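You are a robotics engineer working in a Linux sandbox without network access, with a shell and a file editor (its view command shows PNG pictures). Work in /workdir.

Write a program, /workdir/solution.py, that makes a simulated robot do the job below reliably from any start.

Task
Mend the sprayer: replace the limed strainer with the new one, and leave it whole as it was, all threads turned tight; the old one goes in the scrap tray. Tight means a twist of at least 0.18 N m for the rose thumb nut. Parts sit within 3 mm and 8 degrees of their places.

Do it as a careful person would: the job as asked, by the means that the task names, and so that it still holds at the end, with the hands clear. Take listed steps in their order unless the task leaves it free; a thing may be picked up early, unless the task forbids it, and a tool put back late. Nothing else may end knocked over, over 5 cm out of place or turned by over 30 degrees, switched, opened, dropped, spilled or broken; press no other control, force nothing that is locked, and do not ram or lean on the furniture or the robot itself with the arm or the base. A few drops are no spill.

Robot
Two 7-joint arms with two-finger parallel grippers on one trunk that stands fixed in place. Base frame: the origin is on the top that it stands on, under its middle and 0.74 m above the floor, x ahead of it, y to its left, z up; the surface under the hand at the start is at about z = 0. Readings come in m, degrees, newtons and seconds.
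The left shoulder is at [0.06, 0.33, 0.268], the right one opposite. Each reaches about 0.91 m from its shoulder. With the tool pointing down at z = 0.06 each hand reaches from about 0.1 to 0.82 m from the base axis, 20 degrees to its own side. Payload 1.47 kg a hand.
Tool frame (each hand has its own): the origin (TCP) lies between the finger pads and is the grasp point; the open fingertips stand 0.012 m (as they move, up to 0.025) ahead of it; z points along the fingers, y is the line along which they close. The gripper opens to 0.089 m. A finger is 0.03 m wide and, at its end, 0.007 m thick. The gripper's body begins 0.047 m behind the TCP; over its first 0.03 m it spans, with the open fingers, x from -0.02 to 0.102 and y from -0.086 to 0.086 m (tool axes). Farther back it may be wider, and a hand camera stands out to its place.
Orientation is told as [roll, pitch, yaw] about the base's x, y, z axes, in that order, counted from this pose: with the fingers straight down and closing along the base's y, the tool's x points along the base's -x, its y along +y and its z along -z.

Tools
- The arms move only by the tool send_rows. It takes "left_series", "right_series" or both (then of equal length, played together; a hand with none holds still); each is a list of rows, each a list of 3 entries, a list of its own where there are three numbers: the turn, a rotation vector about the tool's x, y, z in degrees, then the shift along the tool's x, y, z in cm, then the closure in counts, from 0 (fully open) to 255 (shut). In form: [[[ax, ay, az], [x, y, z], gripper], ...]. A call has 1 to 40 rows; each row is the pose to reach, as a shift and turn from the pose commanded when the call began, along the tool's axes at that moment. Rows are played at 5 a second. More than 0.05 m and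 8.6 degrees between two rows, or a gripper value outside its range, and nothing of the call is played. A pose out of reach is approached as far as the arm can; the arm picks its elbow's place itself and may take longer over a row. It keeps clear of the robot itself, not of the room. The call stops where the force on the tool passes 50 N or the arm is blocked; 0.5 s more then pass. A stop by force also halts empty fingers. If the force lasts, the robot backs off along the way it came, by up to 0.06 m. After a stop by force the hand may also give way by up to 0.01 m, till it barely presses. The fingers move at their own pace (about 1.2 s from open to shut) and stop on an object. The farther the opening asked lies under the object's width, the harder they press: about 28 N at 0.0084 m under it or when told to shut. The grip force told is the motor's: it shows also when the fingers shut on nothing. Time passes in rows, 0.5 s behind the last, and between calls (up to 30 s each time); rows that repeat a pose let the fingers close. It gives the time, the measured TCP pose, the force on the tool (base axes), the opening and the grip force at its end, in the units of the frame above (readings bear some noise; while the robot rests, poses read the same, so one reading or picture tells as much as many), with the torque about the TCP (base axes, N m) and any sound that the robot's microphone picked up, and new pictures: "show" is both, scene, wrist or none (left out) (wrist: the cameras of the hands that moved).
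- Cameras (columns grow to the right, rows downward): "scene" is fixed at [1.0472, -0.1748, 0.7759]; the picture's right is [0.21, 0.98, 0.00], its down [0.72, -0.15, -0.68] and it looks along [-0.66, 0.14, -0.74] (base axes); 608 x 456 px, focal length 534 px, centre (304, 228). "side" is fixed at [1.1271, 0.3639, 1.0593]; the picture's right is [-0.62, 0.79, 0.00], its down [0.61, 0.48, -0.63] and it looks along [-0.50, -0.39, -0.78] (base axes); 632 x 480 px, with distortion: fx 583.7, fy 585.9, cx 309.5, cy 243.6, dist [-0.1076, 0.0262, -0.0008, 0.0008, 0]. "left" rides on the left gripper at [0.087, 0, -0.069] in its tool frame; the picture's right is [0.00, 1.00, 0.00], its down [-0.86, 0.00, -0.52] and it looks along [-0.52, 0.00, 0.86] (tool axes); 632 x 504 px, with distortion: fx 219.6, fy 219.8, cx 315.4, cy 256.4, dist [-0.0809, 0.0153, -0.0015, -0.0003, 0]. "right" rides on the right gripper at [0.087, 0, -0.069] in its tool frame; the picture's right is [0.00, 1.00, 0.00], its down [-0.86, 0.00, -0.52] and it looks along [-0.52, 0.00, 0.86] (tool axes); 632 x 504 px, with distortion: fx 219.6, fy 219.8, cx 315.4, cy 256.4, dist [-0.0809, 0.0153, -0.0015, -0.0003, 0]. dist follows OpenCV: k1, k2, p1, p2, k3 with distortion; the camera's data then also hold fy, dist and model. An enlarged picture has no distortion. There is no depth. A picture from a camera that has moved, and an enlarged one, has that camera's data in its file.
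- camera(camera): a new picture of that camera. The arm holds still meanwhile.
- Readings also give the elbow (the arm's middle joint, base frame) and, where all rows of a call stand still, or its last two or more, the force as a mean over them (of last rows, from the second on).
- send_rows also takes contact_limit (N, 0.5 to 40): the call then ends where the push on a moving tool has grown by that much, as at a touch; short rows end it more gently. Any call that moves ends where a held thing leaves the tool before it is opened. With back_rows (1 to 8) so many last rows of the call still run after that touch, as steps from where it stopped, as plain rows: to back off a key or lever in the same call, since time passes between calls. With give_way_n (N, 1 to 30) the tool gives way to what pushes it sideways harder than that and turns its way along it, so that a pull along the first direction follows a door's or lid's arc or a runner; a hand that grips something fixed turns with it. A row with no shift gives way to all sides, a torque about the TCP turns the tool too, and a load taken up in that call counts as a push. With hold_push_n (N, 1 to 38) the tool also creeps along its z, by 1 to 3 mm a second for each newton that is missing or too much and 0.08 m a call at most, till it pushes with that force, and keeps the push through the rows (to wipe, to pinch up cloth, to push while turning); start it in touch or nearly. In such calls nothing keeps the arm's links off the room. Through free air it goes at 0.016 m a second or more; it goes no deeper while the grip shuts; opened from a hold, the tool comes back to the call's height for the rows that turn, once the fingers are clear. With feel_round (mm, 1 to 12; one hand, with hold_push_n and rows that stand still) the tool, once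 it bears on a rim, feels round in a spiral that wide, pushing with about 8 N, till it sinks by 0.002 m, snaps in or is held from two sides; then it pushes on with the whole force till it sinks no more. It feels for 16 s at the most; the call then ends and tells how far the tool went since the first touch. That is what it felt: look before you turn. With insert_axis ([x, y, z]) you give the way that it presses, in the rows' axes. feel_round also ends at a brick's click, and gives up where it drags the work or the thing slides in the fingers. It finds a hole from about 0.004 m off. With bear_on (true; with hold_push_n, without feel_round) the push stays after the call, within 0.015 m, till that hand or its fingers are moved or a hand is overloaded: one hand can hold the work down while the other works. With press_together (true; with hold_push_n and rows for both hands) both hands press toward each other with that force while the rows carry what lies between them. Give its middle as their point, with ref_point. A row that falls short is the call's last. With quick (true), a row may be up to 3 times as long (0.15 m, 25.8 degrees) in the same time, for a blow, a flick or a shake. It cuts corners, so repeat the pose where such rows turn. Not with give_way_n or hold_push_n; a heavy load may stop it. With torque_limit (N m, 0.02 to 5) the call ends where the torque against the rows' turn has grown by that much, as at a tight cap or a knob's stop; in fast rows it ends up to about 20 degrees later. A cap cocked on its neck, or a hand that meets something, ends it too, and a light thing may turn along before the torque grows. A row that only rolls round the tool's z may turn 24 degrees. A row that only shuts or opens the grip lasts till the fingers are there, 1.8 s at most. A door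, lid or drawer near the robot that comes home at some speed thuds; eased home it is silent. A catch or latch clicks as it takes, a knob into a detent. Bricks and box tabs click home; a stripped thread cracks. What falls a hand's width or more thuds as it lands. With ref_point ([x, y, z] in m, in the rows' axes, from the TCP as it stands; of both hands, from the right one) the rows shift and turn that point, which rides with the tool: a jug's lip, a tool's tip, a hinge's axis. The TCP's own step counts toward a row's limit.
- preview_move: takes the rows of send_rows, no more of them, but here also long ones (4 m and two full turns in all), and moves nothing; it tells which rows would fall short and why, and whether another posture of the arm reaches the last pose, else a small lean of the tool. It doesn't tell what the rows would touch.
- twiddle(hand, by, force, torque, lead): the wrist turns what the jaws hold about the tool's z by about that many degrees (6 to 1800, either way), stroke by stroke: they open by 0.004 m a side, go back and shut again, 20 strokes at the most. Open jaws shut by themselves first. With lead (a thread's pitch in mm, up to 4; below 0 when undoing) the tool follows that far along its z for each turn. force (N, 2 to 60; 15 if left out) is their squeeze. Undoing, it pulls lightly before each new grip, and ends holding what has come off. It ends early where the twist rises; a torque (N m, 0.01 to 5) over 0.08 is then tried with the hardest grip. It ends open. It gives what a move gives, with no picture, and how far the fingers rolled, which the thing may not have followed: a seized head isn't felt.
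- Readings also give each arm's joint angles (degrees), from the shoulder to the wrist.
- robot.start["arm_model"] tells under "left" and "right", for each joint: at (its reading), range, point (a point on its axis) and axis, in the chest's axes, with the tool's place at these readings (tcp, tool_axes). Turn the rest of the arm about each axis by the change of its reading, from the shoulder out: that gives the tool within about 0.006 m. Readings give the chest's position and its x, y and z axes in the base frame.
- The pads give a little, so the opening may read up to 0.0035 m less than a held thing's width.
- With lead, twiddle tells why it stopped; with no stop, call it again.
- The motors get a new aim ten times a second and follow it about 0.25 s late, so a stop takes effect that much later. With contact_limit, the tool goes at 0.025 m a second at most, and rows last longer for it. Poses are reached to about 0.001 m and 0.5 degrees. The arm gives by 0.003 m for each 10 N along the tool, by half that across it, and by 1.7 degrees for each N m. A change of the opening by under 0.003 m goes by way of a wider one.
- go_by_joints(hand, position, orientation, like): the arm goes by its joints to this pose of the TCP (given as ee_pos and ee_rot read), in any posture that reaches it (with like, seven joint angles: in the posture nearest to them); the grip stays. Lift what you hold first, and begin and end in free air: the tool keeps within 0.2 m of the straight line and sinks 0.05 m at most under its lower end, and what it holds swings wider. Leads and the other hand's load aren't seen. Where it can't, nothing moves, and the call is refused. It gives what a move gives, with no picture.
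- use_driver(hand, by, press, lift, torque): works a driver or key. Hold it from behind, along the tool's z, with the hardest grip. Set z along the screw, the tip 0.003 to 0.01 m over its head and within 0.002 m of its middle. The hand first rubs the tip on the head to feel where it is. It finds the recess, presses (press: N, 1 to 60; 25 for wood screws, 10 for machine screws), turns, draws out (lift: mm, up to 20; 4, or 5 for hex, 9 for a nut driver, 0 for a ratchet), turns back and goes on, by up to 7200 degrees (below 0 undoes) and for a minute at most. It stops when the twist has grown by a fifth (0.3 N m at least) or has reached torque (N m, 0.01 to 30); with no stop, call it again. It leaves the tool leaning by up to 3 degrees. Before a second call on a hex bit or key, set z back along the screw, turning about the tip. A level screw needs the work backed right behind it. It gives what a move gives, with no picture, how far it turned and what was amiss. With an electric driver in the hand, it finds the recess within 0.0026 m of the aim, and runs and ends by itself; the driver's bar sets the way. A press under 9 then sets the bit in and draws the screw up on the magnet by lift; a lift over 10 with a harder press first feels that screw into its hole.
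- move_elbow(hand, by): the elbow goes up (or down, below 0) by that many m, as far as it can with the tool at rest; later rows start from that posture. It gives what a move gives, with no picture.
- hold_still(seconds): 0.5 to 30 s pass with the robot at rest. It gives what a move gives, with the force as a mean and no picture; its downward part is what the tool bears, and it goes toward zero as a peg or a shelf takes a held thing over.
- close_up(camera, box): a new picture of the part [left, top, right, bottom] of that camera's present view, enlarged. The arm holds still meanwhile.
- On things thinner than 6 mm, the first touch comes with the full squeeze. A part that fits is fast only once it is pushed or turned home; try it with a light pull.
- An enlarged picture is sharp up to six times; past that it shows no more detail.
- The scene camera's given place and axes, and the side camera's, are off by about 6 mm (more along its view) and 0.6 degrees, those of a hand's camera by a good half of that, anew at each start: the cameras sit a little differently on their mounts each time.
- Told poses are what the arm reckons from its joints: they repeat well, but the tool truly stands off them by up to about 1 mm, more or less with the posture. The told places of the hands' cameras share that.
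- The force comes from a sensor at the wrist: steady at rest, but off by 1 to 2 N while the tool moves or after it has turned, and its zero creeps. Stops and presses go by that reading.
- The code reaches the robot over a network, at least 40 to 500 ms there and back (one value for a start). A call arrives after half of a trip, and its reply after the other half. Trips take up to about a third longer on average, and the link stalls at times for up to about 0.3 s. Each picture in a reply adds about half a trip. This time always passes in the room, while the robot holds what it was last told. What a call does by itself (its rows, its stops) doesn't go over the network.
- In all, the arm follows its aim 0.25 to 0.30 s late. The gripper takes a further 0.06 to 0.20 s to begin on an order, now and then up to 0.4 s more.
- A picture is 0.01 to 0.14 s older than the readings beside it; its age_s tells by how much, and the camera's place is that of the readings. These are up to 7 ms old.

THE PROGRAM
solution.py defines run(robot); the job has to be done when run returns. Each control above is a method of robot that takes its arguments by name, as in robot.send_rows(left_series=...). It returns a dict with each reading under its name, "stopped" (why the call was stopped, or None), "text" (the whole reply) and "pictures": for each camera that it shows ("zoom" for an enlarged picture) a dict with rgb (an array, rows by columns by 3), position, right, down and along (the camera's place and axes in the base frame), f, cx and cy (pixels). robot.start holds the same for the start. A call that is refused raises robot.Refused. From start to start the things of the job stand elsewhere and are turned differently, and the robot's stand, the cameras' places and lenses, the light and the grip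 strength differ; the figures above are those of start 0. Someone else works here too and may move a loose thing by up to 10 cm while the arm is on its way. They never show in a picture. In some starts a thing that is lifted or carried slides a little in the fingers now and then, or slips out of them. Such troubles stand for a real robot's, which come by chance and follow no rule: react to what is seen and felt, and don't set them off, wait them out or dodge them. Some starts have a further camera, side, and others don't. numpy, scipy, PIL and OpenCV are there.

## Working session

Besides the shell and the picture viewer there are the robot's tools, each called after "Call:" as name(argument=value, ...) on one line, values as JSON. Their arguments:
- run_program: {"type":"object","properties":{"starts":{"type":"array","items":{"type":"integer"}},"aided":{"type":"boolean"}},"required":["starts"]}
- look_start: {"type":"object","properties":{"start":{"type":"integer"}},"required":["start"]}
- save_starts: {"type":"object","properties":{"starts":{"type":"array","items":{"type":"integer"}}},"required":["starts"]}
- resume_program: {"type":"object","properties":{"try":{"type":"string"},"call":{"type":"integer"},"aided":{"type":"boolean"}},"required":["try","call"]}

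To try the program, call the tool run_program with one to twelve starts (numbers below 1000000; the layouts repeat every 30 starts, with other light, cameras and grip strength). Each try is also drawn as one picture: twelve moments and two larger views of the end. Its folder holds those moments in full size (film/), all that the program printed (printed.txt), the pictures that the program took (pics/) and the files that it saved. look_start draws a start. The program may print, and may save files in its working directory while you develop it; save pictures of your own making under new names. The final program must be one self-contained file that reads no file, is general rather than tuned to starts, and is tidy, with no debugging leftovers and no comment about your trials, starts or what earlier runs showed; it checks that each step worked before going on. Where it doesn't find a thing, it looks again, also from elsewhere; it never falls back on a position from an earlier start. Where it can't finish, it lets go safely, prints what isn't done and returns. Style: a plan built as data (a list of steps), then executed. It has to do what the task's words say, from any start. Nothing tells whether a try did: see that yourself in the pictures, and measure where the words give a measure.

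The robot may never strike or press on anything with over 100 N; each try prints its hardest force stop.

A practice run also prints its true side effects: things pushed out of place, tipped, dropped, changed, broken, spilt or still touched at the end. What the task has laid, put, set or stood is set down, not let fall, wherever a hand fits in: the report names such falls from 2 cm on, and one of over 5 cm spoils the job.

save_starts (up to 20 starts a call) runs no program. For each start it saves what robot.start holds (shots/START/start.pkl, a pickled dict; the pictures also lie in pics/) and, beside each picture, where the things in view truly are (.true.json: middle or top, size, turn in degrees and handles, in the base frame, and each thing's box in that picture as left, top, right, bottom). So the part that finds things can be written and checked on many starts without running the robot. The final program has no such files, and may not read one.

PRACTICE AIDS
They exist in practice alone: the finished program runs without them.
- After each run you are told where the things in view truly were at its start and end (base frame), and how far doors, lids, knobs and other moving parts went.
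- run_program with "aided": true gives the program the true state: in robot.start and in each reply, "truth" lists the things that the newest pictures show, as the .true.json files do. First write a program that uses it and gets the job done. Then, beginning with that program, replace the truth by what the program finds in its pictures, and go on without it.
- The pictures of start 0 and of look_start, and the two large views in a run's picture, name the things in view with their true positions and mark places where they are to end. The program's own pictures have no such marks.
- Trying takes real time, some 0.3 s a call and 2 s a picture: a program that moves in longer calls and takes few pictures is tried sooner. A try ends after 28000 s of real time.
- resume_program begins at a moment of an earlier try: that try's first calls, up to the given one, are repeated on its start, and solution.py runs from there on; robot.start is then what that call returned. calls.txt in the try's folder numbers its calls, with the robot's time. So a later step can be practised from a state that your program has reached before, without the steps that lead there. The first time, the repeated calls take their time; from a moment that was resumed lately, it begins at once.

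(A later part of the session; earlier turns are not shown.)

```bash
cd /workdir && cat src/d_arm.py
```

```text
# ------------------------------------------------------------------- the arms

FULL_OPENING = 0.0897
PAD_WIDTH = 0.03
UPPER_ARM, FOREARM = 0.2977, 0.3512
ROLL_LIMIT = 135.0


class Slipped(Setback):
    """The part that was held has left the fingers."""


class OutOfReach(Setback):
    """No way was found to where the hand has to go."""


class Tool(NamedTuple):
    """A pose of the tool: its TCP, and its axes as columns."""
    position: np.ndarray
    axes: np.ndarray

    def outward(self, point):
        return self.position + self.axes @ point

    def inward(self, point):
        return self.axes.T @ (point - self.position)

    def shifted(self, shift):
        return Tool(self.position + shift, self.axes)

    def backed_off(self, distance):
        return self.shifted(-distance * self.axes[:, 2])


class Load(NamedTuple):
    """A part in the fingers, with its pose in the tool's frame."""
    part: Part
    pose: Pose

    def lowest(self, axes):
        """How far under the part's centre it, or else a fingertip, would touch a floor."""
        corners = grid([-PAD_WIDTH / 2, PAD_WIDTH / 2], [0.0], [fingertip(2 * self.part.radius)])
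        return max(self.part.below(axes[2] @ self.pose.axis), *(self.pose.centre - corners) @ axes[2])


def tool_axes(yaw, tilt=0.0):
    """Fingers down with the camera on the side of yaw, then leant so that the camera rises."""
    out, sine, cosine = heading(yaw), np.sin(np.radians(tilt)), np.cos(np.radians(tilt))
    return np.column_stack([cosine * out + sine * UP, np.cross(out, UP), sine * out - cosine * UP])


def fingertip(opening):
    """How far the fingertips stand ahead of the TCP."""
    return float(np.interp(opening, (0, 0.024, 0.04, 0.059, 0.075, 0.089),
                           (0.0243, 0.025, 0.024, 0.0212, 0.017, 0.012)))


def finger_balls(opening):
    """Balls (x, y, z, radius) in the tool's frame that cover the fingers."""
    half, tip = opening / 2, fingertip(opening)
    finger = [(x, half + y, tip - back, radius) for x in (-0.011, 0, 0.011)
              for y, back, radius in ((0.004, 0.005, 0.005), (0.006, 0.018, 0.007), (0.009, 0.035, 0.008))]
    return np.array([(x, side * y, z, radius) for x, y, z, radius in finger for side in (-1, 1)])


def hand_balls(opening):
    """The same for the knuckles, the gripper's body, its camera and the wrist."""
    half = opening / 2
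    paired = [(0, half + 0.018, -0.035, 0.014), (0, half + 0.03, -0.058, 0.014),
              (0, 0.032, -0.068, 0.024), (0, 0.018, -0.105, 0.036), (0.089, 0.008, -0.075, 0.02)]
    single = [(0, 0, -0.068, 0.024), (-0.044, 0, -0.093, 0.02), (-0.044, 0, -0.113, 0.02),
              (0.06, 0, -0.105, 0.015), *((0, 0, z, 0.048) for z in (-0.15, -0.19, -0.23, -0.27))]
    return np.array(single + [(x, side * y, z, radius) for x, y, z, radius in paired for side in (-1, 1)])


class Arm:
    """One arm: its readings, its moves, and what it needs to keep clear of the bench."""

    def __init__(self, robot, side, bench):
        self.robot, self.side, self.bench = robot, side, bench
        self.shoulder = SHOULDERS[side]
        self.other_arm = post(self.shoulder * [1, -1, 1], 0.11, 0.6)
        self.reading = robot.start
        self.aim = self.tool            # the pose that is commanded
        self.opening = FULL_OPENING     # the opening that is commanded
        self.load = None
        self.settled = True
        self.chance = np.random.default_rng(0)

    # readings

    @property
    def tool(self):
        turn = Rotation.from_euler("xyz", self.reading[f"{self.side}_ee_rot"], degrees=True)
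        return Tool(np.array(self.reading[f"{self.side}_ee_pos"]), turn.as_matrix() @ tool_axes(180.0))

    @property
    def width(self):
        return self.reading[f"{self.side}_width"]

    @property
    def joints(self):
        return self.reading[f"{self.side}_joint angles"]

    @property
    def twist(self):
        """The torque on the tool about the vertical."""
        return self.reading[f"{self.side}_moment"][2]

    @property
    def gripping(self):
        return self.reading[f"{self.side}_finger_force"] > 3 and self.width > 0.008

    def grips(self, part):
        """Whether the fingers are shut across a part's diameter."""
        return self.gripping and abs(self.width - 2 * part.radius) < 0.0045

    def check_load(self):
        if self.load and not self.gripping:
            raise Slipped(f"the {self.load.part.name} left the fingers")

    def settle(self):
        """Lets the arm come to rest after a move and reads it anew."""
        if not self.settled:
            self.reading, self.settled = self.robot.hold_still(seconds=0.6), True
            self.check_load()

    # the arm's shape

    def bearing(self, point):
        return float(np.degrees(np.arctan2(point[1] - self.shoulder[1], point[0] - self.shoulder[0])))

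    def stance(self, tool, roll_near=0.0):
        """A pose as the shoulder sees it: distance, bearing, height, two leans and roll."""
        bearing, lean = self.bearing(tool.position), swing(-UP, tool.axes[:, 2])
        camera_side = rotation(-lean) @ tool.axes[:, 0]
        roll = np.degrees(np.arctan2(camera_side[1], camera_side[0])) - bearing
        return np.array([flat_distance(tool.position, self.shoulder), bearing, tool.position[2],
                         *(rotation(-UP * bearing) @ lean)[:2], roll_near + wrap(roll - roll_near)])

    def tool_at(self, stance):
        distance, bearing, height, lean_x, lean_y, roll = stance
        return Tool(at_height(self.shoulder + distance * heading(bearing), height),
                    rotation(UP * bearing) @ rotation([lean_x, lean_y, 0]) @ tool_axes(roll))

    @property
    def present_stance(self):
        wrist_turn = self.joints[4] + self.joints[6]
        return self.stance(self.aim, wrist_turn if self.side == "left" else -wrist_turn)

    @property
    def yaw(self):
        _, bearing, *_, roll = self.present_stance
        return bearing + roll

    def shape(self, tools):
        """Where the wrist and the raised elbow are at each pose, and the level direction of the arm."""
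        positions, axes = (np.array(column) for column in zip(*tools))
        out, pointing = unit((positions - self.shoulder) * [1, 1, 0]), axes[:, :, 2]
        wrist = positions - 0.247 * pointing - 0.076 * unit(np.cross(pointing, np.cross(out, pointing)))
        span = np.linalg.norm(wrist - self.shoulder, axis=1, keepdims=True)
        line = (wrist - self.shoulder) / span
        along = (UPPER_ARM ** 2 - FOREARM ** 2 + span ** 2) / (2 * span)
        rise = np.sqrt(np.maximum(UPPER_ARM ** 2 - along ** 2, 0))
        return wrist, self.shoulder + along * line + rise * unit(np.cross(line, np.cross(UP, out))), out

    def wrist_bends(self, tools):
        """How far the hand is bent down from the forearm; the wrist may flip over where that is below zero."""
        wrist, elbow, out = self.shape(tools)
        under = unit(np.cross(np.cross(UP, out), wrist - elbow))
        return np.sum(unit(under - 0.22 * unit(wrist - elbow)) * [tool.axes[:, 2] for tool in tools], 1)

    def assess(self, tools, opening, skip=None, leeway=0.0, loaded=False):
        """For each pose: the least gap to anything, and how far the wrist is from the shoulder.

        The part to skip is no obstacle, and the fingers' gaps count as wider by the leeway.
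        """
        positions, axes = (np.array(column) for column in zip(*tools))
        wrist, elbow, out = self.shape(tools)
        forearm = wrist[:, None] + np.linspace(0, 1, 8)[:, None] * (elbow - wrist)[:, None]
        housing = elbow[:, None] + np.array([[-0.085], [0.03]]) * np.cross(UP, out)[:, None]
        gaps = [self.bench.distance(np.hstack([forearm, housing]), skip) - 0.055, forearm[..., 2] - 0.065]

        def spots(balls):
            return positions[:, None] + balls[:, :3] @ axes.transpose(0, 2, 1)

        balls = hand_balls(opening)
        gaps.append(spots(balls)[..., 2] - balls[:, 3] + 0.006)
        gaps.append(self.other_arm.distance(spots(balls)) - balls[:, 3] + np.maximum(0.2 - spots(balls)[..., 2], 0))
        balls = np.vstack([balls, finger_balls(opening) - [0, 0, 0, leeway]])
        if loaded:
            part, pose = self.load
            balls = np.vstack([balls, [*pose.centre, np.hypot(part.radius, part.foot)]])
        gaps.append(self.bench.distance(spots(balls), skip) - balls[:, 3])
        ahead = np.sum((wrist - self.shoulder) * out, 1) > 0.06
        return np.hstack(gaps).min(1), ahead * np.linalg.norm(wrist - self.shoulder, axis=1)

    def strain(self, tools, opening, skip=None, leeway=0.0):
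        """How awkward each pose is; infinite where it is blocked or out of reach."""
        gaps, spans = self.assess(tools, opening, skip, leeway)
        rolls = np.array([self.stance(tool)[5] for tool in tools])
        cost = (50 * np.maximum(0.025 - gaps, 0) + 25 * np.maximum(spans - 0.625, 0)
                + 15 * np.maximum(0.18 - spans, 0) + 3 * np.maximum(0.1 - self.wrist_bends(tools), 0)
                + np.abs(rolls - self.present_stance[5]) / 400)
        possible = (gaps > 0.003) & (spans > 0.142) & (spans < 0.642) & (np.abs(rolls) < ROLL_LIMIT + 20)
        return np.where(possible, cost, np.inf)

    # rows

    def rows(self, tools):
        closure = int(np.clip(round(255 * (1 - self.opening / FULL_OPENING)), 0, 255))
        rows, turn = [], np.zeros(3)
        for tool in tools:
            least = rotation_vector(self.aim.axes.T @ tool.axes)
            turn = least - 360 * unit(least) * (np.linalg.norm(least - turn) > 180)
            rows.append([turn.round(4).tolist(), (100 * self.aim.inward(tool.position)).round(4).tolist(), closure])
        return rows

    def reaches(self, tools):
        thinned = tools[::-1][::len(tools) // 40 + 1][::-1]
        try:
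            reply = self.robot.preview_move(**{f"{self.side}_series": self.rows(thinned)})
        except self.robot.Refused:
            return False
        return "every row is in reach" in reply["text"]

    def play(self, tools, **limits):
        """Plays up to 40 poses. Tells whether one of the limits ended the move."""
        self.reading = self.robot.send_rows(**{f"{self.side}_series": self.rows(tools)}, **limits)
        self.settled = False
        stopped, short = self.reading["stopped"], "out of reach" in self.reading["text"]
        if stopped and "on the row's line" in stopped:
            way = unit(tools[-1].position - self.aim.position)
            self.aim = tools[-1].shifted(way * np.dot(self.tool.position - tools[-1].position, way))
        elif stopped or short or "hold_push_n" in limits:
            self.aim = self.tool
        else:
            self.aim = tools[-1]
        self.check_load()
        if short:
            raise Setback("the arm fell short of a pose")
        if stopped and not limits:
            raise Setback(stopped)
        return bool(stopped)

    def follow(self, tools):
        """Moves through free air, and corrects the record of the commanded pose by the readings."""
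        def trusted(difference, noise):
            return difference * np.interp(np.linalg.norm(difference), (noise, 3 * noise), (0.3, 1))

        for first in range(0, len(tools), 40):
            self.play(tools[first:first + 40])
        shift = trusted(self.tool.position - self.aim.position, 0.001)
        turn = trusted(rotation_vector(self.tool.axes @ self.aim.axes.T), 0.5)
        self.aim = Tool(self.aim.position + shift, rotation(turn) @ self.aim.axes)

    # simple moves

    def line(self, goal, step=0.02, start=None):
        start = start or self.aim
        shift, turn = goal.position - start.position, rotation_vector(goal.axes @ start.axes.T)
        count = int(max(np.linalg.norm(shift) / step, np.linalg.norm(turn) / 7)) + 1
        return [Tool(start.position + shift * share, rotation(turn * share) @ start.axes)
                for share in np.arange(1, count + 1) / count]

    def glide(self, goal):
        self.follow(self.line(goal))

    def feel(self, shift, force, speed):
        """Shifts the tool till it meets that force. Tells whether it did."""
        tools = self.line(self.aim.shifted(shift), speed / 5)
        return any(self.play(tools[first:first + 40], contact_limit=force) for first in range(0, len(tools), 40))

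    def set_opening(self, opening):
        self.opening = opening
        self.play([self.aim])

    def release(self, opening):
        self.load = None
        self.set_opening(opening)

    def roll(self, angle, opening, rise=0.0, step=23.0, **limits):
        """Sets the fingers, then turns about the tool's axis, counter-clockwise seen from above."""
        count = int(np.ceil(max(abs(angle), 1) / step))
        shares = np.arange(0 if opening != self.opening else 1, count + 1) / count
        self.opening = opening
        return self.play([Tool(self.aim.backed_off(rise * share).position,
                               self.aim.axes @ rotation(-UP * angle * share)) for share in shares], **limits)

    # longer ways

    def raised(self, stance, height, distance):
        """A stance at least this high and this far out, drawn in as far as the arm's length asks."""
        if stance[2] >= height and stance[0] >= distance:
            return stance
        lifted = np.tile(stance, (25, 1))
        lifted[:, 0], lifted[:, 2] = max(stance[0], distance) - 0.01 * np.arange(25), max(stance[2], height)
        _, spans = self.assess([self.tool_at(row) for row in lifted], self.width)
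        return lifted[np.argmax(spans < 0.638)]

    def routes(self, start, end):
        """Lists of stances to go by: straight up and down, the lowest first, and then with detours."""
        heights = [0.0] + [z for z in np.arange(0.08, 0.39, 0.03) if z > min(start[2], end[2])]
        for distance, height in product((0.0, 0.42), heights):
            yield [start, *(self.raised(stance, height, distance) for stance in (start, end)), end]
        for height in np.linspace(0.15, 0.38, 60):
            aside = self.chance.normal([start, end], (0.04, 8, 0, 0, 0, 0))
            yield [start, *(self.raised(stance, height, 0.2) for stance in aside), end]

    def ways(self, goal):
        """Clear ways to a pose, round the shoulder and over what is between."""
        opening = self.width if self.load else max(self.width, self.opening)
        for corners in self.routes(self.present_stance, self.stance(goal)):
            stances = corners[:1]
            for a, b in zip(corners, corners[1:]):
                change = b - a
                length = np.linalg.norm([change[0], np.radians(change[1]) * max(a[0], b[0]), change[2]])
                turn = abs(change[1] + change[5]) + np.hypot(*change[3:5])
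                turn += abs(change[5]) * np.radians(max(np.hypot(*a[3:5]), np.hypot(*b[3:5])))
                count = int(np.ceil(max(length / (0.018 if self.load else 0.035), turn / 8)))
                stances += [a + change * (k + 1) / count for k in range(count)]
            tools = [self.tool_at(stance) for stance in stances]
            halfway = [self.tool_at((a + b) / 2) for a, b in zip(stances, stances[1:])]
            gaps, spans = self.assess([tools[0], goal] + tools + halfway, opening, loaded=bool(self.load))
            ends = np.array([tool.position for tool in (tools[0], goal)])
            away = np.linalg.norm([tool.position - ends for tool in tools + halfway], axis=2)
            wanted = np.minimum(0.02, (gaps[:2] - 0.003 + 0.1 * np.maximum(away - 0.1, 0)).min(1))
            if np.all(gaps[2:] >= wanted) and spans.max() <= max(0.645, spans[0]):
                yield tools[1:] or [goal]

    def raise_elbow(self):
        """Brings the elbow back up: rolling the hand swings it aside and winds up the shoulder."""
        if 15 < abs(self.joints[2]) < 95:
            self.reading, self.settled = self.robot.move_elbow(hand=self.side, by=0.3), False
            self.check_load()

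    def travel(self, goal, then=None, opening=None):
        """Goes to a pose if it can, and if the pose then can be reached from there."""
        if opening and self.width > self.opening + 0.003:
            self.set_opening(opening)
        self.opening = opening or self.opening
        onward = self.line(then, start=goal) if then else []
        for _, way in zip(range(2), self.ways(goal)):
            if self.reaches(way + onward):
                self.follow(way)
                self.raise_elbow()
                return True
        return False

    def visit(self, distance, bearing, height, roll=None):
        """Takes the hand, pointing down, to a place in free air if it can."""
        roll = np.clip(self.present_stance[5], -ROLL_LIMIT, ROLL_LIMIT) if roll is None else roll
        goal = self.tool_at((distance, bearing, height, 0, 0, roll))
        return np.isfinite(self.strain([goal], self.width)[0]) and self.travel(goal)

    def stretch(self):
        """Reaches out into free air, from where more ways are open, and unwinds the arm if need be."""
        def merit(bearing):
            room = self.bench.distance(self.shoulder + 0.5 * heading(bearing))
            return min(room, 0.3) - abs(bearing - self.present_stance[1]) / 1000

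        bearings = sorted(spread(45, 15), key=merit, reverse=True)[:3]
        if (any(self.visit(0.5, bearing, height, 0) for bearing in bearings for height in (0.27, 0.2))
                and max(abs(self.joints[2]), abs(self.joints[4])) > 95):
            like = [-np.sign(self.shoulder[1]) * self.present_stance[1], 0, 0, 80, 0, 90, 0]
            self.reading = self.robot.go_by_joints(hand=self.side, position=at_height(self.aim.position, 0.38).tolist(),
                                                   orientation=self.reading[f"{self.side}_ee_rot"], like=like)
            self.aim, self.settled = self.tool, False
            self.check_load()

    def park(self):
        """Raises the hand out of the other arm's way, by a bow that keeps its elbow from going back."""
        distance, bearing, height = self.present_stance[:3]
        if height < 0.49:
            self.visit(max(distance, 0.44), bearing, 0.42)
            bearing = -15 * np.sign(self.shoulder[1])
            if not (self.visit(0.3, bearing, 0.6) or self.visit(0.37, bearing, 0.51)):
                raise Setback(f"the {self.side} arm cannot get out of the way")
```

```bash
cd /workdir && sed -n 1,420p src/e_job.py
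```

```text
# -------------------------------------------------------------------- the job

TILTS = (0, 15, -15, 30, -30, 42, -38, 52, 60)
FIRM, LIGHT = 0.0095, 0.0045     # how far the opening asked lies under a part's width
WIDE, NARROW = 0.018, 0.007      # and how far over it, to go round the part
HOVER = 0.05
BY_FEEL = 0.05                   # leeway for the fingers round the stud, where they go by feel


def lean_of(axis):
    """The tilt at which the tool holds upright a part whose axis, in the tool's frame, is this."""
    return float(np.degrees(np.arctan2(axis[0], -axis[2])))


def is_askew(axis):
    """Whether a part with this axis, in the tool's frame, is pinched at its rims or ends."""
    return abs(axis[1]) > 0.35


def resting_tilts(part, axis):
    """The tilts at which such a part can be set down, each with the new grips that it then needs."""
    found = []
    for quarters in (1, -1, 0, 2) if is_askew(axis) else (0, 2, 1, -1) if part.two_way else (0, 1, -1, 2):
        tilt = wrap(lean_of(axis) + 90 * quarters)
        if min(TILTS) - 12 <= tilt <= max(TILTS) + 12:
            grips = 3 if is_askew(axis) else abs(quarters) % (2 if part.two_way else 4)
            found.append((float(np.clip(tilt, min(TILTS), max(TILTS))), grips))
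    return found


def grasp_pose(part, centre, yaw, tilt, floor):
    """The tool's pose that has the pads on a part's wall and their low corner off the floor."""
    axes, slope = tool_axes(yaw, tilt), np.radians(max(abs(tilt), 0.01))
    side = -1 if tilt < 0 else 1
    depth = min(part.bite - part.waist + 0.004 * np.sin(slope), max(centre[2] - floor - 0.003, 0.001))
    behind = depth * np.tan(slope)
    ahead = min(depth / np.tan(slope), PAD_WIDTH / np.cos(slope) - behind)
    offset = (0.5 + 0.25 * np.sin(slope)) * (ahead + behind) - behind
    corner = centre - depth * UP - side * offset * heading(yaw)
    return Tool(corner - axes @ [-side * PAD_WIDTH / 2, 0, fingertip(2 * part.radius)], axes)


def opening_for(part):
    return 2 * part.radius + WIDE


class Grasp(NamedTuple):
    cost: float
    yaw: float
    tilt: float
    opening: float
    tool: Tool


class Job:
    """The skills of which the plan is made. Each checks its result or raises Setback."""

    def __init__(self, robot):
        self.bench = Bench()
        self.arms = {side: Arm(robot, side, self.bench) for side in SHOULDERS}
        self.arm = self.arms["right"]
        self.eyes = Eyes(robot, self.arms)
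        self.overviews = self.eyes.first_views()
        self.rolls = (-ROLL_LIMIT, ROLL_LIMIT)      # how far the hand can roll over the stud
        self.stud_tilt = 0                          # how it has to lean to reach far down the stud
        self.yaws = defaultdict(float)              # how far each part has turned, less the hand's yaw if held
        self.setbacks = 0                           # in the present step

    def ranking(self, costs):
        """The possible choices, the cheapest first. Setbacks shuffle them, so that others get a try."""
        order = np.argsort(costs + np.random.default_rng(self.setbacks).uniform(0, 0.3 * self.setbacks, len(costs)))
        return order[np.isfinite(costs[order])]

    @property
    def leeway(self):
        """After setbacks the fingers may feel their way into gaps that look too narrow."""
        return min(0.004 * self.setbacks, 0.018)

    # looking

    def close_up(self, point, reach):
        return self.eyes.zoom(self.arm.side, point, reach)

    def look_round(self):
        """New pictures from the working hand and from the fixed cameras."""
        fixed = [camera for camera in self.eyes.first if camera not in self.arms]
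        return [self.eyes.look(camera) for camera in [self.arm.side] + fixed]

    def fresh_views(self, near):
        """New pictures, first from where the hand is and then from above other places."""
        yield self.look_round()
        self.park_other_arm()
        distance = float(np.clip(flat_distance(near, self.arm.shoulder), 0.25, 0.6))
        bearing = self.arm.bearing(near)
        stances = [(distance, bearing, roll) for roll in (120, 0, -120)]
        stances += [(0.4, float(np.clip(bearing + aside, -55, 55)), roll) for aside in (-30, 30) for roll in (-90, 90)]
        for distance, bearing, roll in stances:
            if self.arm.visit(distance, bearing, 0.33, roll):
                yield self.look_round()

    def seated(self, part):
        """Where a part's centre is when it rests on the stud."""
        return self.bench.stud + (part.seat + part.foot) * UP

    def look_for(self, part, camera, near, reach):
        """Fits a loose part in a new enlarged picture, on each surface that the line of sight meets."""
        view = self.eyes.zoom(camera, near, part.radius + reach + 0.007)
        heights = [0.0] + [block.top for block in self.bench.stack()]
        floors = {self.bench.floor(view.onto_height(near, z + part.radius), 0.015 * (z > 0)) for z in heights}
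        if max(floors) < OLD.seat:
            floors = {self.bench.floor(view.onto_height(near, part.radius))}
        return max((fit_resting(view, part, near, reach, floor) for floor in floors), key=lambda fit: fit.merit)

    def spot_part(self, views, part):
        bench, fits = self.bench, []
        others = [pose.centre for other, pose in bench.loose.items() if other is not part]
        others += [self.seated(other) for other in bench.on_stud]
        candidates = sightings(views, part.colour, part.radius, part.radius, bench.leaflet)
        for point, wide in ((point, wide) for point, seen_by in candidates for wide in seen_by[:2]):
            fit = self.look_for(part, wide.camera, point, part.radius + 0.012)
            apart = all(np.linalg.norm(fit.pose.centre - other) > 0.02 for other in others)
            if apart and (fit.clear or (self.setbacks and fit.good and fit.colour > 0.65)):
                fits.append(fit)
                if fit.edge > 0.36:
                    break
        if fits:
            bench.loose[part] = max(fits, key=lambda fit: fit.merit).pose
        return bool(fits)

    def spot_sprayer(self, views):
        for point, seen_by in sightings(views, ROSE.colour, ROSE.radius, ROSE.seat + ROSE.foot):
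            for wide in sorted(seen_by[:3], key=lambda view: np.linalg.norm(view.origin - point)):
                fit = fit_upright(self.eyes.zoom(wide.camera, point, 0.08), ROSE, point, 0.05)
                if fit.good:
                    self.bench.stud = at_height(fit.pose.centre, 0)
                    return True
        return False

    def spot_handle(self, views):
        yaw, darkness = find_handle(views, self.bench.stud)
        if darkness > 0.6:
            self.bench.handle = yaw
        return darkness > 0.6

    def spot_leaflet(self, views):
        place, agreement = find_leaflet(views, self.bench.stud)
        if agreement > 0.18 - 0.03 * self.setbacks:
            self.bench.leaflet = place
        return self.bench.leaflet is not None

    def spot_tray(self, views):
        bench = self.bench
        candidates = sightings(views, "red", TRAY_HALF[1], 0.02, bench.leaflet)
        if bench.tray is not None:
            candidates.append((at_height(bench.tray, 0.02), views[:1]))
        fits = [fit_tray(view, point) for point, seen_by in candidates for view in seen_by]
        place, agreement = max(fits, key=lambda fit: fit[1], default=(None, 0))
        if agreement > 0.5:
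            bench.tray = place
        return agreement > 0.5

    def search(self, name, spot, near, views=None):
        """Looks for a thing, in the pictures at hand first, till spot finds it."""
        if not (views and spot(views)) and not any(spot(fresh) for fresh in self.fresh_views(near)):
            raise Setback(f"the {name} is nowhere to be seen")

    def find(self, part, near):
        """Searches for a loose part. Gives its fit from right above, if the hand's camera gets there."""
        arm, bench = self.arm, self.bench
        self.search(part.name, lambda views: self.spot_part(views, part), near)
        point = bench.loose[part].centre
        eye = at_height(point + 0.03 * unit(point - bench.stud), 0.24)
        turns = [tool_axes(arm.bearing(point) + roll, tilt) for roll in spread(ROLL_LIMIT, 22.5) for tilt in (0, 25)]
        tools = [Tool(eye - axes @ self.eyes.on_tool(arm.side), axes) for axes in turns]
        if any(arm.travel(tools[k]) for k in self.ranking(arm.strain(tools, arm.width))[:5]):
            fit = self.look_for(part, arm.side, point, 0.028)
            if fit.clear:
                bench.loose[part] = fit.pose
                return fit
        return None

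    def note_moves(self):
        """Looks whether the loose things still are where they were last seen."""
        views = self.look_round()
        self.spot_tray(views)
        for part, pose in list(self.bench.loose.items()):
            blobs = sightings(views, part.colour, part.radius, pose.centre[2], self.bench.leaflet)
            if part is not OLD and all(flat_distance(point, pose.centre) > 0.03 for point, _ in blobs):
                self.spot_part(views, part)

    # getting ready

    def park_other_arm(self):
        for arm in self.arms.values():
            if arm is not self.arm:
                arm.park()

    def at_nut(self, arm, roll):
        """The pose in which a hand holds the nut when that is screwed down."""
        stud = self.bench.stud
        return grasp_pose(NUT, stud + (ROSE_TOP + NUT.foot) * UP, arm.bearing(stud) + roll, 0, ROSE_TOP)

    def over_nut(self, roll, height):
        return Tool(self.bench.stud + height * UP, self.at_nut(self.arm, roll).axes)

    def free_rolls(self, arm):
        """The longest run of roll angles at which a hand has room to hold the nut."""
        rolls = spread(ROLL_LIMIT, 15)
        costs = arm.strain([self.at_nut(arm, roll) for roll in rolls], opening_for(NUT), leeway=BY_FEEL)
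        runs = np.split(np.arange(len(rolls)), np.flatnonzero(np.isinf(costs)))
        best = max((run[np.isfinite(costs[run])] for run in runs), key=len)
        return rolls[best], costs[best]

    def choose_arm(self):
        """Takes the arm that works most easily at the stud and at the things found so far."""
        def cost(arm):
            rolls, costs = self.free_rolls(arm)
            if len(rolls) < 7:
                return 100 + flat_distance(self.bench.stud, arm.shoulder)
            total = 3 * costs.mean() - len(rolls) / 5 + 3 * abs(flat_distance(self.bench.stud, arm.shoulder) - 0.35)
            for pose in self.bench.loose.values():
                total += min([6] + [grasp.cost for grasp in self.grasps(arm, NEW, pose)])
            if self.bench.tray is not None:
                total += min(self.tray_tilt(arm)[1], 10)
            return total
        self.arm = min(self.arms.values(), key=cost)

    def survey(self):
        """Finds the sprayer, the leaflet, the tray and the new strainer, and picks the hand."""
        views = self.overviews
        self.search("sprayer", self.spot_sprayer, np.array([0.35, 0, 0]), self.views_if_unmoved())
        self.arm = min(self.arms.values(), key=lambda arm: flat_distance(self.bench.stud, arm.shoulder))
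        self.search("leaflet", self.spot_leaflet, self.bench.stud, views)
        self.search("sprayer's handle", self.spot_handle, self.bench.stud, views)
        self.search("scrap tray", self.spot_tray, self.bench.stud, views)
        self.search(NEW.name, lambda fresh: self.spot_part(fresh, NEW), self.bench.stud, self.views_if_unmoved())
        self.choose_arm()

    def views_if_unmoved(self):
        """The first pictures, as long as the hands still are where they were taken."""
        return self.overviews if all(arm.reading is arm.robot.start for arm in self.arms.values()) else None

    def approach(self):
        """Brings the hand over the sprayer and finds how far it can roll there, changing hands if need be."""
        if self.setbacks and self.setbacks % 2 == 0:
            self.arm = next(arm for arm in self.arms.values() if arm is not self.arm)
        self.park_other_arm()
        arm, (rolls, _) = self.arm, self.free_rolls(self.arm)
        if len(rolls) < 5 or not arm.travel(self.over_nut(rolls.mean(), 0.215), opening=opening_for(ROSE)):
            raise OutOfReach(f"the {arm.side} hand cannot get over the sprayer")
        middle = self.at_nut(arm, rolls.mean())
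        self.rolls = [next((roll for roll in order if arm.reaches([middle, self.at_nut(arm, roll)])), 0)
                      for order in (rolls, rolls[::-1])]
        if self.rolls[1] - self.rolls[0] < 60:
            raise OutOfReach(f"the {arm.side} hand has no room to turn over the sprayer")

    def gauge(self):
        """Looks at the nut from all round, which tells both its place and the hand camera's."""
        arm, bench = self.arm, self.bench
        self.eyes.mounts[arm.side] = np.zeros(6)
        rose, views, tops, wide = self.seated(ROSE), [], [], []
        order = np.linspace(*self.rolls, 4 + self.setbacks)[::-1 if arm.present_stance[5] > 0 else 1]
        for roll, height in zip(order, cycle((0.215, 0.165))):
            if not arm.travel(self.over_nut(roll, height), opening=opening_for(ROSE)):
                continue
            view = self.close_up(rose + 0.01 * UP, 0.048)
            sight = unit(rose - view.origin)
            fit = fit_part(view, ROSE, guesses_round(rose, UP, 0.03), [*LEVEL, 3 * sight])
            nut = fit_upright(view, NUT, fit.pose.centre + (ROSE.waist + NUT.foot) * UP, 0.003)
            if fit.good and nut.good:
                views.append(view)
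                tops.append(nut.pose.centre)
            if height > 0.2:
                wide.append(self.eyes.shoot(arm.side))
        if len(views) < 3:
            raise Setback("the thumb nut is not seen clearly from above")
        mount, nut, misfit = solve_mount(views, tops, ROSE_TOP + NUT.foot)
        bench.stud = at_height(nut, 0)
        if misfit > 0.0008:
            raise Setback("the views of the thumb nut disagree")
        self.eyes.mounts[arm.side] = mount
        self.overviews = self.overviews + [self.eyes.view(arm.side, picture) for picture in wide]
        self.spot_handle(self.overviews)

    # taking

    def grasps(self, arm, part, pose, floor=None, wanted_tilt=0):
        """The ways in which a hand can take a part, the best first."""
        leeway, spares = (self.leeway, (WIDE, NARROW)) if floor is None else (BY_FEEL, (WIDE,))
        floor = self.bench.floor(pose.centre, part.radius + 0.025) if floor is None else floor
        if abs(pose.axis[2]) > 0.98:
            yaws = arm.bearing(pose.centre) + spread(ROLL_LIMIT, 15)
        else:
            yaws = np.degrees(np.arctan2(pose.axis[1], pose.axis[0])) + np.arange(0, 360, 30)
        choices, found = list(product(yaws, TILTS)), []
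        tools = [grasp_pose(part, pose.centre, yaw, tilt, floor) for yaw, tilt in choices]
        shut = arm.strain(tools, 2 * part.radius, part, leeway)
        for spare in spares:
            opening = 2 * part.radius + spare
            strains = [arm.strain([tool.backed_off(back) for tool in tools], opening, part, leeway)
                       for back in (0, HOVER)]
            for (yaw, tilt), tool, strain in zip(choices, tools, np.max([shut, *strains], 0)):
                axis = tool.axes.T @ pose.axis
                if spare == WIDE or not is_askew(axis):
                    cost = (strain + abs(tilt - wanted_tilt) / 30 + 0.7 * (tilt != wanted_tilt)
                            + 5 * resting_tilts(part, axis)[0][1] + 0.1 * (spare == NARROW))
                    found.append(Grasp(cost, yaw, tilt, opening, tool))
        return [found[k] for k in self.ranking(np.array([grasp.cost for grasp in found]))[:24]]

    def hover_for(self, part, grasps, distance=HOVER):
        """Brings the open hand before the best grasp that it can get to, and gives that grasp."""
        for grasp in grasps:
            if self.arm.travel(grasp.tool.backed_off(distance), then=grasp.tool, opening=grasp.opening):
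                return grasp
        self.bench.loose.pop(part, None)
        raise OutOfReach(f"the hand cannot get at the {part.name}")

    def close_on(self, part, pose, tool):
        """From its place before a part, the hand goes in and grips it."""
        arm, opening = self.arm, self.arm.opening
        before = tool.backed_off(np.dot(tool.position - arm.aim.position, tool.axes[:, 2]))
        arm.glide(before)
        blocked = arm.feel(tool.position - arm.aim.position, 4, 0.022)
        askew = is_askew(tool.axes.T @ pose.axis)
        if not blocked or np.linalg.norm(arm.tool.position - tool.position) < part.bite - 0.007:
            arm.set_opening((part.height if askew else 2 * part.radius) - FIRM)
        if not (arm.gripping if askew else arm.grips(part)):
            arm.set_opening(opening)
            arm.glide(before)
            raise Setback(f"the fingers did not get hold of the {part.name}")
        self.note_load(part, pose)

    def note_load(self, part, pose):
        """Records a part as held; the pads have centred it and, unless it is askew, squared it."""
        centre, axis = self.arm.tool.inward(pose.centre), self.arm.tool.axes.T @ pose.axis
        self.arm.load = Load(part, Pose(centre * [1, 0, 1], axis if is_askew(axis) else unit(axis * [1, 0, 1])))
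        self.yaws[part] -= self.arm.yaw

    def pick_up(self, part, wanted_tilt):
        """Takes a loose part from the bench, looking for it anew if it is not where it was."""
        arm, bench = self.arm, self.bench
        for _ in range(5):
            from_above = self.find(part, arm.aim.position) if part not in bench.loose else None
            before = bench.loose[part]
            grasp = self.hover_for(part, self.grasps(arm, part, before, None, wanted_tilt))
            fit = self.look_for(part, arm.side, bench.loose.pop(part).centre, 0.022)
            if from_above and not fit.clear:
                fit = from_above
            if not fit.good:
                continue
            pose = fit.pose
            if part.two_way and np.dot(pose.axis, before.axis) < -0.5:
                pose = Pose(pose.centre, -pose.axis)
            if np.linalg.norm(pose.centre - before.centre) < 0.01 and angle_between(pose.axis, before.axis) < 15:
                tool = grasp_pose(part, pose.centre, grasp.yaw + swing(before.axis, pose.axis)[2], grasp.tilt,
                                  bench.floor(pose.centre, part.radius + 0.025))
                if np.isfinite(arm.strain([tool], grasp.opening, leeway=self.leeway + 0.002)[0]):
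                    self.close_on(part, pose, tool)
                    return
            bench.loose[part] = pose
        raise Setback(f"the {part.name} is not seen clearly")

    def is_on_stud(self, part):
        """Looks from above whether a part rests on the stud."""
        centre = self.seated(part)
        if flat_distance(self.arm.aim.position, centre) > 0.03 or self.arm.aim.position[2] > 0.2:
            self.hover_for(part, self.grasps(self.arm, part, Pose(centre, UP), part.seat), 0.06)
        view = self.close_up(centre + 0.008 * UP, part.radius + 0.018)
        fit = fit_upright(view, part, centre, 0.006)
        there = fit.good and flat_distance(fit.pose.centre, centre) < 0.0028
        if there and part is ROSE:
            tip = fit_upright(view, STUD, self.bench.stud + (STUD_TOP - STUD.waist) * UP, 0.002)
            if tip.good and flat_distance(tip.pose.centre, self.bench.stud) < 0.0015:
                self.bench.stud = at_height((tip.pose.centre + self.bench.stud) / 2, 0)
        return there

    def grip_on_stud(self, part, tilt):
        """Grips the rose or a strainer where it rests on the stud."""
        pose = Pose(self.seated(part), UP)
        grasp = self.hover_for(part, self.grasps(self.arm, part, pose, part.seat, tilt), 0.06)
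        fit = fit_upright(self.close_up(pose.centre, part.radius + 0.018), part, pose.centre, 0.004)
        if not fit.good:
            raise Setback(f"the {part.name} is not seen on the stud")
        self.close_on(part, fit.pose, grasp_pose(part, fit.pose.centre, grasp.yaw, grasp.tilt, part.seat))
        if part is ROSE:
            self.stud_tilt = grasp.tilt

    def lift_clear(self):
        """Raises the held part off its place, and over the stud's tip if it is near that."""
        arm, part = self.arm, self.arm.load.part
        near_stud = flat_distance(self.load_pose().centre, self.bench.stud) < 0.035
        clear = STUD_TOP + 0.022 if near_stud else 0.03
        for _ in range(3):
            if self.load_height() > clear - 0.006:
                break
            if arm.feel((clear - self.load_height()) * UP, 10, 0.025):
                arm.release(opening_for(part))
                raise Setback(f"the {part.name} does not lift freely")
            self.inspect_load()
        if part in self.bench.on_stud:
            self.bench.on_stud.remove(part)

    def take(self, part, tilt=0):
        """Gets a part into the fingers from wherever it is."""
        if not self.arm.load:
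            if part not in self.bench.on_stud:
                self.pick_up(part, tilt)
            elif part is NUT:
                self.undo_nut()
            else:
                self.grip_on_stud(part, tilt)
        self.lift_clear()

    # holding

    def load_pose(self):
        tool, pose = self.arm.tool, self.arm.load.pose
        return Pose(tool.outward(pose.centre), tool.axes @ pose.axis)
```

```bash
cd /workdir && sed -n 421,810p src/e_job.py
```

```text
    def load_height(self):
        return self.load_pose().centre[2] - self.arm.load.part.foot

    def inspect_load(self):
        """Measures how the part sits in the fingers. Tells whether it could be made out."""
        part = self.arm.load.part
        view, tool = self.close_up(self.load_pose().centre, part.radius + 0.018), self.arm.tool
        fit = fit_held(view, part, self.load_pose(), tool.axes)
        seen = fit.sure if is_askew(self.arm.load.pose.axis) else fit.good
        if seen:
            self.arm.load = Load(part, Pose(tool.inward(fit.pose.centre), tool.axes.T @ fit.pose.axis))
        return seen

    # setting down

    def free_spots(self, part):
        """Bare places on the bench near the sprayer, as (cost, point), the handiest first."""
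        bench = self.bench
        points = bench.stud + grid(spread(0.24, 0.02), spread(0.24, 0.02), [0.0])
        room = np.min([bench.distance(points + 0.01 * UP),
                       *(floor.beside(points) + 0.02 for floor in bench.floors())], 0)
        ring = (part.radius + 0.02) * heading(np.arange(0, 360, 20))
        disc = np.concatenate([0.3 * ring, 0.65 * ring, ring])
        bare = np.zeros(len(points), bool)
        for view in self.overviews:
            pixels = view.project(points[:, None] + disc)
            _, saturation, value = (sample(layer, pixels) for layer in view.hsv)
            bare |= ((saturation.max(1) < 0.25) & (value.min(1) > np.maximum(0.7 * value.max(1), 0.15))
                     & ~behind_leaflet(bench.leaflet, view.origin, points))
        away = np.linalg.norm(points - bench.stud, axis=1)
        out = np.linalg.norm((points - self.arm.shoulder)[:, :2], axis=1)
        costs = (4 * away + 25 * np.maximum(part.radius + 0.075 - room, 0)
                 + 12 * np.maximum(np.abs(out - 0.44) - 0.17, 0))
        usable = np.flatnonzero(bare & (room > part.radius + 0.03) & (away < 0.25) & (out > 0.23) & (out < 0.68))
        return [(costs[k], points[k]) for k in usable[np.argsort(costs[usable])[:25]]]

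    def tray_spots(self):
        offsets = grid(spread(0.036, 0.018), spread(0.02, 0.02), [TRAY_FLOOR])
        return list(zip(8 * np.linalg.norm(offsets[:, :2], axis=1), placed(self.bench.tray, offsets)))

    def placings(self, arm, load, spots, tilt):
        """Poses in which a held part just touches down, as (cost, tool), the best first."""
        part, pose = load
        below = load.lowest(tool_axes(0.0, tilt))
        tools, costs = [], []
        for (cost, spot), roll in product(spots, spread(ROLL_LIMIT, 22.5)):
            axes = tool_axes(arm.bearing(spot) + roll, tilt)
            tools.append(Tool(spot + below * UP - axes @ pose.centre, axes))
            costs.append(cost + abs(tilt * np.sin(np.radians(roll))) / 100)
        if not tools:
            return []
        costs += np.max([arm.strain(poses, opening_for(part))
                         for poses in (tools, [tool.shifted(HOVER * UP) for tool in tools])], 0)
        return [(costs[k], tools[k]) for k in self.ranking(costs)[:60:3]]

    def tray_tilt(self, arm):
        """The tilt at which a hand best sets a strainer into the tray, and its cost."""
        def cost(tilt):
            centre = OLD.foot * UP
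            tool = grasp_pose(OLD, centre, 0.0, tilt, 0.0)
            load = Load(OLD, Pose(tool.inward(centre), tool.axes.T @ UP))
            options = self.placings(arm, load, self.tray_spots(), tilt)
            return options[0][0] + abs(tilt) / 30 if options else np.inf

        best = (0, np.inf)
        for tilt in TILTS:
            if abs(tilt) / 30 < best[1]:
                best = min(best, (tilt, cost(tilt)), key=lambda option: option[1])
        return best

    def carry_over(self, spots):
        """Carries the held part to just over one of these spots, as near to upright as can be."""
        arm = self.arm
        for tilt in [tilt for tilt, _ in resting_tilts(arm.load.part, arm.load.pose.axis)] + list(TILTS):
            for _, tool in self.placings(arm, arm.load, spots, tilt):
                if arm.travel(tool.shifted(0.045 * UP), then=tool.shifted(-0.004 * UP)):
                    return
        raise OutOfReach(f"there is no place within reach for the {arm.load.part.name}")

    def set_down(self):
        """Lowers the held part till it stands, lets go and draws back."""
        arm, part = self.arm, self.arm.load.part
        self.inspect_load()
        hover, centre = arm.aim, self.load_pose().centre
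        gap = centre[2] - arm.load.lowest(hover.axes) - self.bench.floor(centre)
        touched = arm.feel((0.012 - gap) * UP, 3, 0.025) or arm.feel(-0.02 * UP, 3, 0.01)
        self.inspect_load()
        pose = self.load_pose()
        if not touched or pose.centre[2] - arm.load.lowest(hover.axes) > self.bench.floor(centre) + 0.008:
            arm.glide(hover)
            raise Setback(f"the {part.name} did not come down on its place")
        arm.release(opening_for(part))
        self.bench.loose[part] = pose
        self.yaws[part] += arm.yaw
        arm.glide(arm.aim.shifted(HOVER * unit(UP - arm.aim.axes[:, 2])))

    def put_on_bench(self):
        """Sets the held part on a bare place."""
        self.note_moves()
        self.carry_over(self.free_spots(self.arm.load.part))
        self.set_down()

    def confirm_resting(self, part):
        """Looks whether a part lies where it was set down."""
        near = self.bench.loose.pop(part).centre
        fit = self.look_for(part, self.arm.side, near, 0.018)
        if fit.good:
            self.bench.loose[part] = fit.pose
        else:
            self.find(part, near)

    def lay_aside(self, part):
        self.take(part)
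        self.put_on_bench()
        self.confirm_resting(part)

    def tray_has_moved(self):
        """Looks at the tray again. Tells whether it is elsewhere than was thought."""
        before = self.bench.tray
        self.search("scrap tray", self.spot_tray, at_height(before, 0), [self.eyes.look(self.arm.side)])
        return flat_distance(before, self.bench.tray) > 0.008 or abs(wrap(2 * (before.yaw - self.bench.tray.yaw))) > 16

    def scrap(self, part):
        bench = self.bench
        if self.setbacks > 1 and part in bench.loose and bench.in_tray(bench.loose[part].centre):
            return
        self.take(part, self.tray_tilt(self.arm)[0])
        for _ in range(4):
            self.carry_over(self.tray_spots())
            if not self.tray_has_moved():
                break
        self.set_down()
        self.confirm_resting(part)
        self.tray_has_moved()
        if not bench.in_tray(bench.loose[part].centre):
            raise Setback(f"the {part.name} lies outside the tray")

    # putting together

    def take_upright(self, part, tilt):
        """Gets a part square into the fingers, setting it down and taking it anew as needed."""
        for _ in range(6):
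            self.take(part, tilt)
            if self.sits_square(tilt):
                return
            self.put_on_bench()
        raise Setback(f"the {part.name} will not sit square in the fingers")

    def sits_square(self, tilt):
        """Whether the held part is well between the pads, and upright at about this tilt."""
        part, pose = self.arm.load
        bite = fingertip(2 * part.radius) - pose.centre[2] + part.waist
        return (self.arm.grips(part) and not is_askew(pose.axis) and -10 < lean_of(pose.axis) - tilt < 18
                and abs(pose.centre[0]) < 0.011 and 0.005 < bite < part.height - 0.001)

    def over_stud(self, axes):
        """The pose near these axes that holds the part upright just over the stud's tip."""
        part, pose = self.arm.load
        axes = rotation(swing(axes @ pose.axis, UP)) @ axes
        return Tool(self.bench.stud + (STUD_TOP + 0.02 + part.foot) * UP - axes @ pose.centre, axes)

    def carry_to_stud(self):
        """Brings the held part over the stud; the rose, if it can be, turned as it was at first."""
        arm, part, (low, high) = self.arm, self.arm.load.part, self.rolls
        turns = np.array([turn for turn in np.arange(-180, 180, 15)
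                          if low <= wrap(turn - self.yaws[part] - arm.bearing(self.bench.stud)) <= high])
        tools = [self.over_stud(tool_axes(turn - self.yaws[part])) for turn in turns]
        homes = [tool.shifted((part.seat - STUD_TOP - 0.02) * UP) for tool in tools]
        costs = arm.strain(homes, opening_for(part), leeway=BY_FEEL) + (part is ROSE) * np.abs(turns) / 100
        if not any(arm.travel(tools[k], then=homes[k]) for k in self.ranking(costs)[:10]):
            raise OutOfReach(f"the {part.name} cannot be brought over the stud")

    def slide_on(self):
        """Lowers the held part over the stud, feeling for the hole if it meets the tip."""
        arm, part = self.arm, self.arm.load.part
        arm.glide(self.over_stud(arm.aim.axes).shifted(-0.008 * UP))
        for attempt in range(3):
            if attempt:
                arm.play([arm.aim] * 2, hold_push_n=8, feel_round=3, insert_axis=(arm.aim.axes.T @ -UP).tolist())
            arm.feel((part.seat - 0.004 - self.load_height()) * UP, 4, 0.012)
            if abs(self.load_height() - part.seat) < 0.0018:
                return True
            fit = fit_upright(self.close_up(self.seated(part), part.radius + 0.018), part, self.seated(part), 0.004)
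            if fit.good and flat_distance(fit.pose.centre, self.bench.stud) < 0.0028:
                return True
        return False

    def mount(self, part):
        """Puts a part on the stud."""
        arm, tilt = self.arm, 0 if part is NUT else self.stud_tilt
        self.take_upright(part, tilt)
        self.carry_to_stud()
        if not (self.inspect_load() and self.sits_square(tilt)):
            self.put_on_bench()
            raise Setback(f"the {part.name} shifted in the fingers")
        if not self.slide_on():
            self.lift_clear()
            raise Setback(f"the {part.name} did not go down over the stud")
        arm.release(opening_for(part))
        self.bench.on_stud.append(part)
        arm.glide(arm.aim.shifted((0.168 - arm.aim.position[2]) * UP))
        if not self.is_on_stud(part):
            self.bench.on_stud.remove(part)
            raise Setback(f"the {part.name} is not seen in its place")

    # turning the nut

    def nut_height(self):
        """The height of the nut's underside on the stud, as the hand's camera sees it."""
        heights = np.arange(ROSE_TOP - 0.002, STUD_TOP + 0.002, 0.001)
        guesses = np.array([[*self.bench.stud[:2], height + NUT.foot, *UP] for height in heights])
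        fit = fit_part(self.close_up(self.seated(NUT), 0.03), NUT, guesses, [UP, self.arm.tool.axes[:, 1]])
        if not fit.good:
            raise Setback("the thumb nut is not seen on the stud")
        return fit.pose.centre[2] - NUT.foot

    def straddle_nut(self):
        """Brings the open fingers down on both sides of the nut; gives its height."""
        arm, stud = self.arm, self.bench.stud
        yaw = arm.bearing(stud) + np.mean(self.rolls)
        if not arm.travel(self.over_nut(np.mean(self.rolls), 0.165), opening=opening_for(NUT)):
            raise OutOfReach("the hand cannot get over the thumb nut")
        height = self.nut_height()
        tool = grasp_pose(NUT, stud + (height + NUT.foot) * UP, yaw, 0, ROSE_TOP)
        if arm.feel(tool.position - arm.aim.position, 4, 0.022):
            arm.glide(tool.backed_off(0.03))
            raise Setback("the fingers met something beside the thumb nut")
        return height

    def leave_nut(self):
        """Lets go of the nut and rises over it; gives its height."""
        self.arm.release(opening_for(NUT))
        self.arm.glide(Tool(self.bench.stud + 0.165 * UP, self.arm.aim.axes))
        return self.nut_height()

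    def swing_back(self, roll):
        """Lets go of the nut and rolls the hand to where the next stroke begins."""
        self.arm.load = None
        self.arm.roll(roll - self.arm.present_stance[5], 2 * NUT.radius + 0.011)

    def stroke(self, angle, squeeze, pull=0.0, **limits):
        """Grips the nut and turns it, following its thread. Tells whether a limit ended that."""
        ended = self.arm.roll(angle, 2 * NUT.radius - squeeze, PITCH * angle / 360 + pull, **limits)
        if not self.arm.grips(NUT):
            raise Setback("the fingers lost the thumb nut")
        return ended

    def undo_nut(self):
        """Turns the nut off, stroke by stroke, till a light pull takes it along."""
        arm, (low, high) = self.arm, self.rolls
        height = self.straddle_nut()
        for count in range(int(11 * 360 / (high - low))):
            self.swing_back(low)
            if count == 0:
                self.stroke(45, 2 * NUT.radius, step=5)
            self.stroke(high - arm.present_stance[5], FIRM)
            height = min(height + PITCH * (high - low) / 360, NUT.seat + 0.001)
            self.note_load(NUT, Pose(self.bench.stud + (height + NUT.foot) * UP, UP))
            rest = arm.aim
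            if not arm.feel(0.005 * UP, 5, 0.006):
                return
            arm.play([rest])
        self.swing_back(high)
        raise Setback("the thumb nut does not come off")

    def run_nut_down(self):
        """Turns the nut on with a light grip till it meets the rose. A nut that binds is turned back."""
        arm, (low, high) = self.arm, self.rolls
        before, turned = self.straddle_nut(), 0.0
        while turned < 360 * ((before - ROSE_TOP) / PITCH + 1.5):
            self.swing_back(high)
            resisted = self.stroke(low - high, LIGHT, -0.0008 * (turned == 0), torque_limit=0.1)
            angle = high - arm.present_stance[5]
            # The twist that is read drifts as the hand rolls, so only an early stop counts.
            if resisted and angle < 55:
                break
            turned += angle
        height = self.leave_nut()
        if height < NUT_DOWN:
            return
        if height > before - 0.0005:
            self.straddle_nut()
            self.swing_back(low)
            self.stroke(high - low, FIRM)
            self.leave_nut()
        raise Setback("the thumb nut has not run down its thread")

    def tighten_nut(self):
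        """Turns the nut tight with a hard grip, in small steps, each measured against the empty hand."""
        arm, (low, high) = self.arm, self.rolls
        self.straddle_nut()
        self.swing_back(high)
        arm.settle()
        rest, twists = arm.twist, [0.0, 0.0]
        while np.mean(twists[-2:]) < TIGHT_AIM and arm.present_stance[5] > low and len(twists) < 30:
            self.stroke(-3 if twists[-1] > 0.05 else -6, 2 * NUT.radius)
            twists.append(arm.twist - rest)
        if self.leave_nut() > NUT_DOWN:
            raise Setback("the thumb nut is not down on the rose")
        reached = np.convolve(twists, [0.5, 0.5]).max() - max(arm.twist - rest, 0)
        if reached < TIGHT + 0.05 / (1 + self.setbacks):
            raise Setback(f"the twist reached only {reached:.2f} N m")
        print(f"The thumb nut is down on the rose, turned to {reached:.2f} N m.")

    # ending

    def withdraw(self):
        """Lifts the empty hand clear of the work."""
        distance, bearing = self.arm.present_stance[:2]
        if not self.arm.visit(np.clip(distance, 0.25, 0.55), bearing, 0.33):
            self.arm.glide(self.arm.aim.shifted(0.06 * UP))

    def after_slip(self):
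        """Opens the emptied fingers and sees whether the part came to rest on the stud."""
        arm, part = self.arm, self.arm.load.part
        near_stud = flat_distance(self.load_pose().centre, self.bench.stud) < 0.05
        arm.release(opening_for(part))
        if part in self.bench.on_stud:
            self.bench.on_stud.remove(part)
        arm.glide(arm.aim.shifted(np.clip(0.168 - arm.aim.position[2], 0, 0.07) * UP))
        if near_stud and self.is_on_stud(part):
            self.bench.on_stud.append(part)

    def let_go(self):
        """Sets down whatever is held, where it is if no better place can be reached."""
        if self.arm.load:
            try:
                self.put_on_bench()
            except Setback:
                if self.arm.load and self.arm.gripping:
                    self.arm.feel(-self.arm.aim.position[2] * UP, 3, 0.012)
        self.arm.release(min(self.arm.width + 0.015, FULL_OPENING))


# ------------------------------------------------------------------- the plan

class Step(NamedTuple):
    what: str
    skill: Callable
    arguments: tuple = ()


PLAN = [
    Step("find the things on the bench", Job.survey),
    Step("bring a hand over the sprayer", Job.approach),
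    Step("measure the sprayer", Job.gauge),
    Step("undo the thumb nut and lay it aside", Job.lay_aside, (NUT,)),
    Step("lift the rose off and lay it aside", Job.lay_aside, (ROSE,)),
    Step("put the limed strainer in the scrap tray", Job.scrap, (OLD,)),
    Step("put the new strainer on the stud", Job.mount, (NEW,)),
    Step("put the rose back", Job.mount, (ROSE,)),
    Step("put the thumb nut back", Job.mount, (NUT,)),
    Step("run the thumb nut down its thread", Job.run_nut_down),
    Step("turn the thumb nut tight", Job.tighten_nut),
    Step("take the hand clear", Job.withdraw),
]
ATTEMPTS = 8


def carry_out(step, job, troubles):
    """Tries a step till it works. Tells whether it did."""
    last = None
    for job.setbacks in range(ATTEMPTS):
        try:
            if isinstance(last, Slipped):
                job.after_slip()
            elif isinstance(last, OutOfReach):
                job.arm.stretch()
            step.skill(job, *step.arguments)
            return True
        except troubles as trouble:
            print(f"Setback while trying to {step.what}: {trouble}.")
            last = trouble
    return False


def run(robot):
    job, troubles = Job(robot), (Setback, robot.Refused)
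    for index, step in enumerate(PLAN):
        if not carry_out(step, job, troubles):
            for ending in (Step("let go", Job.let_go), PLAN[-1]):
                carry_out(ending, job, troubles)
            print("Not done: " + "; ".join(rest.what for rest in PLAN[index:-1] or PLAN[-1:]) + ".")
            return
        print(f"Done: {step.what}.")
```

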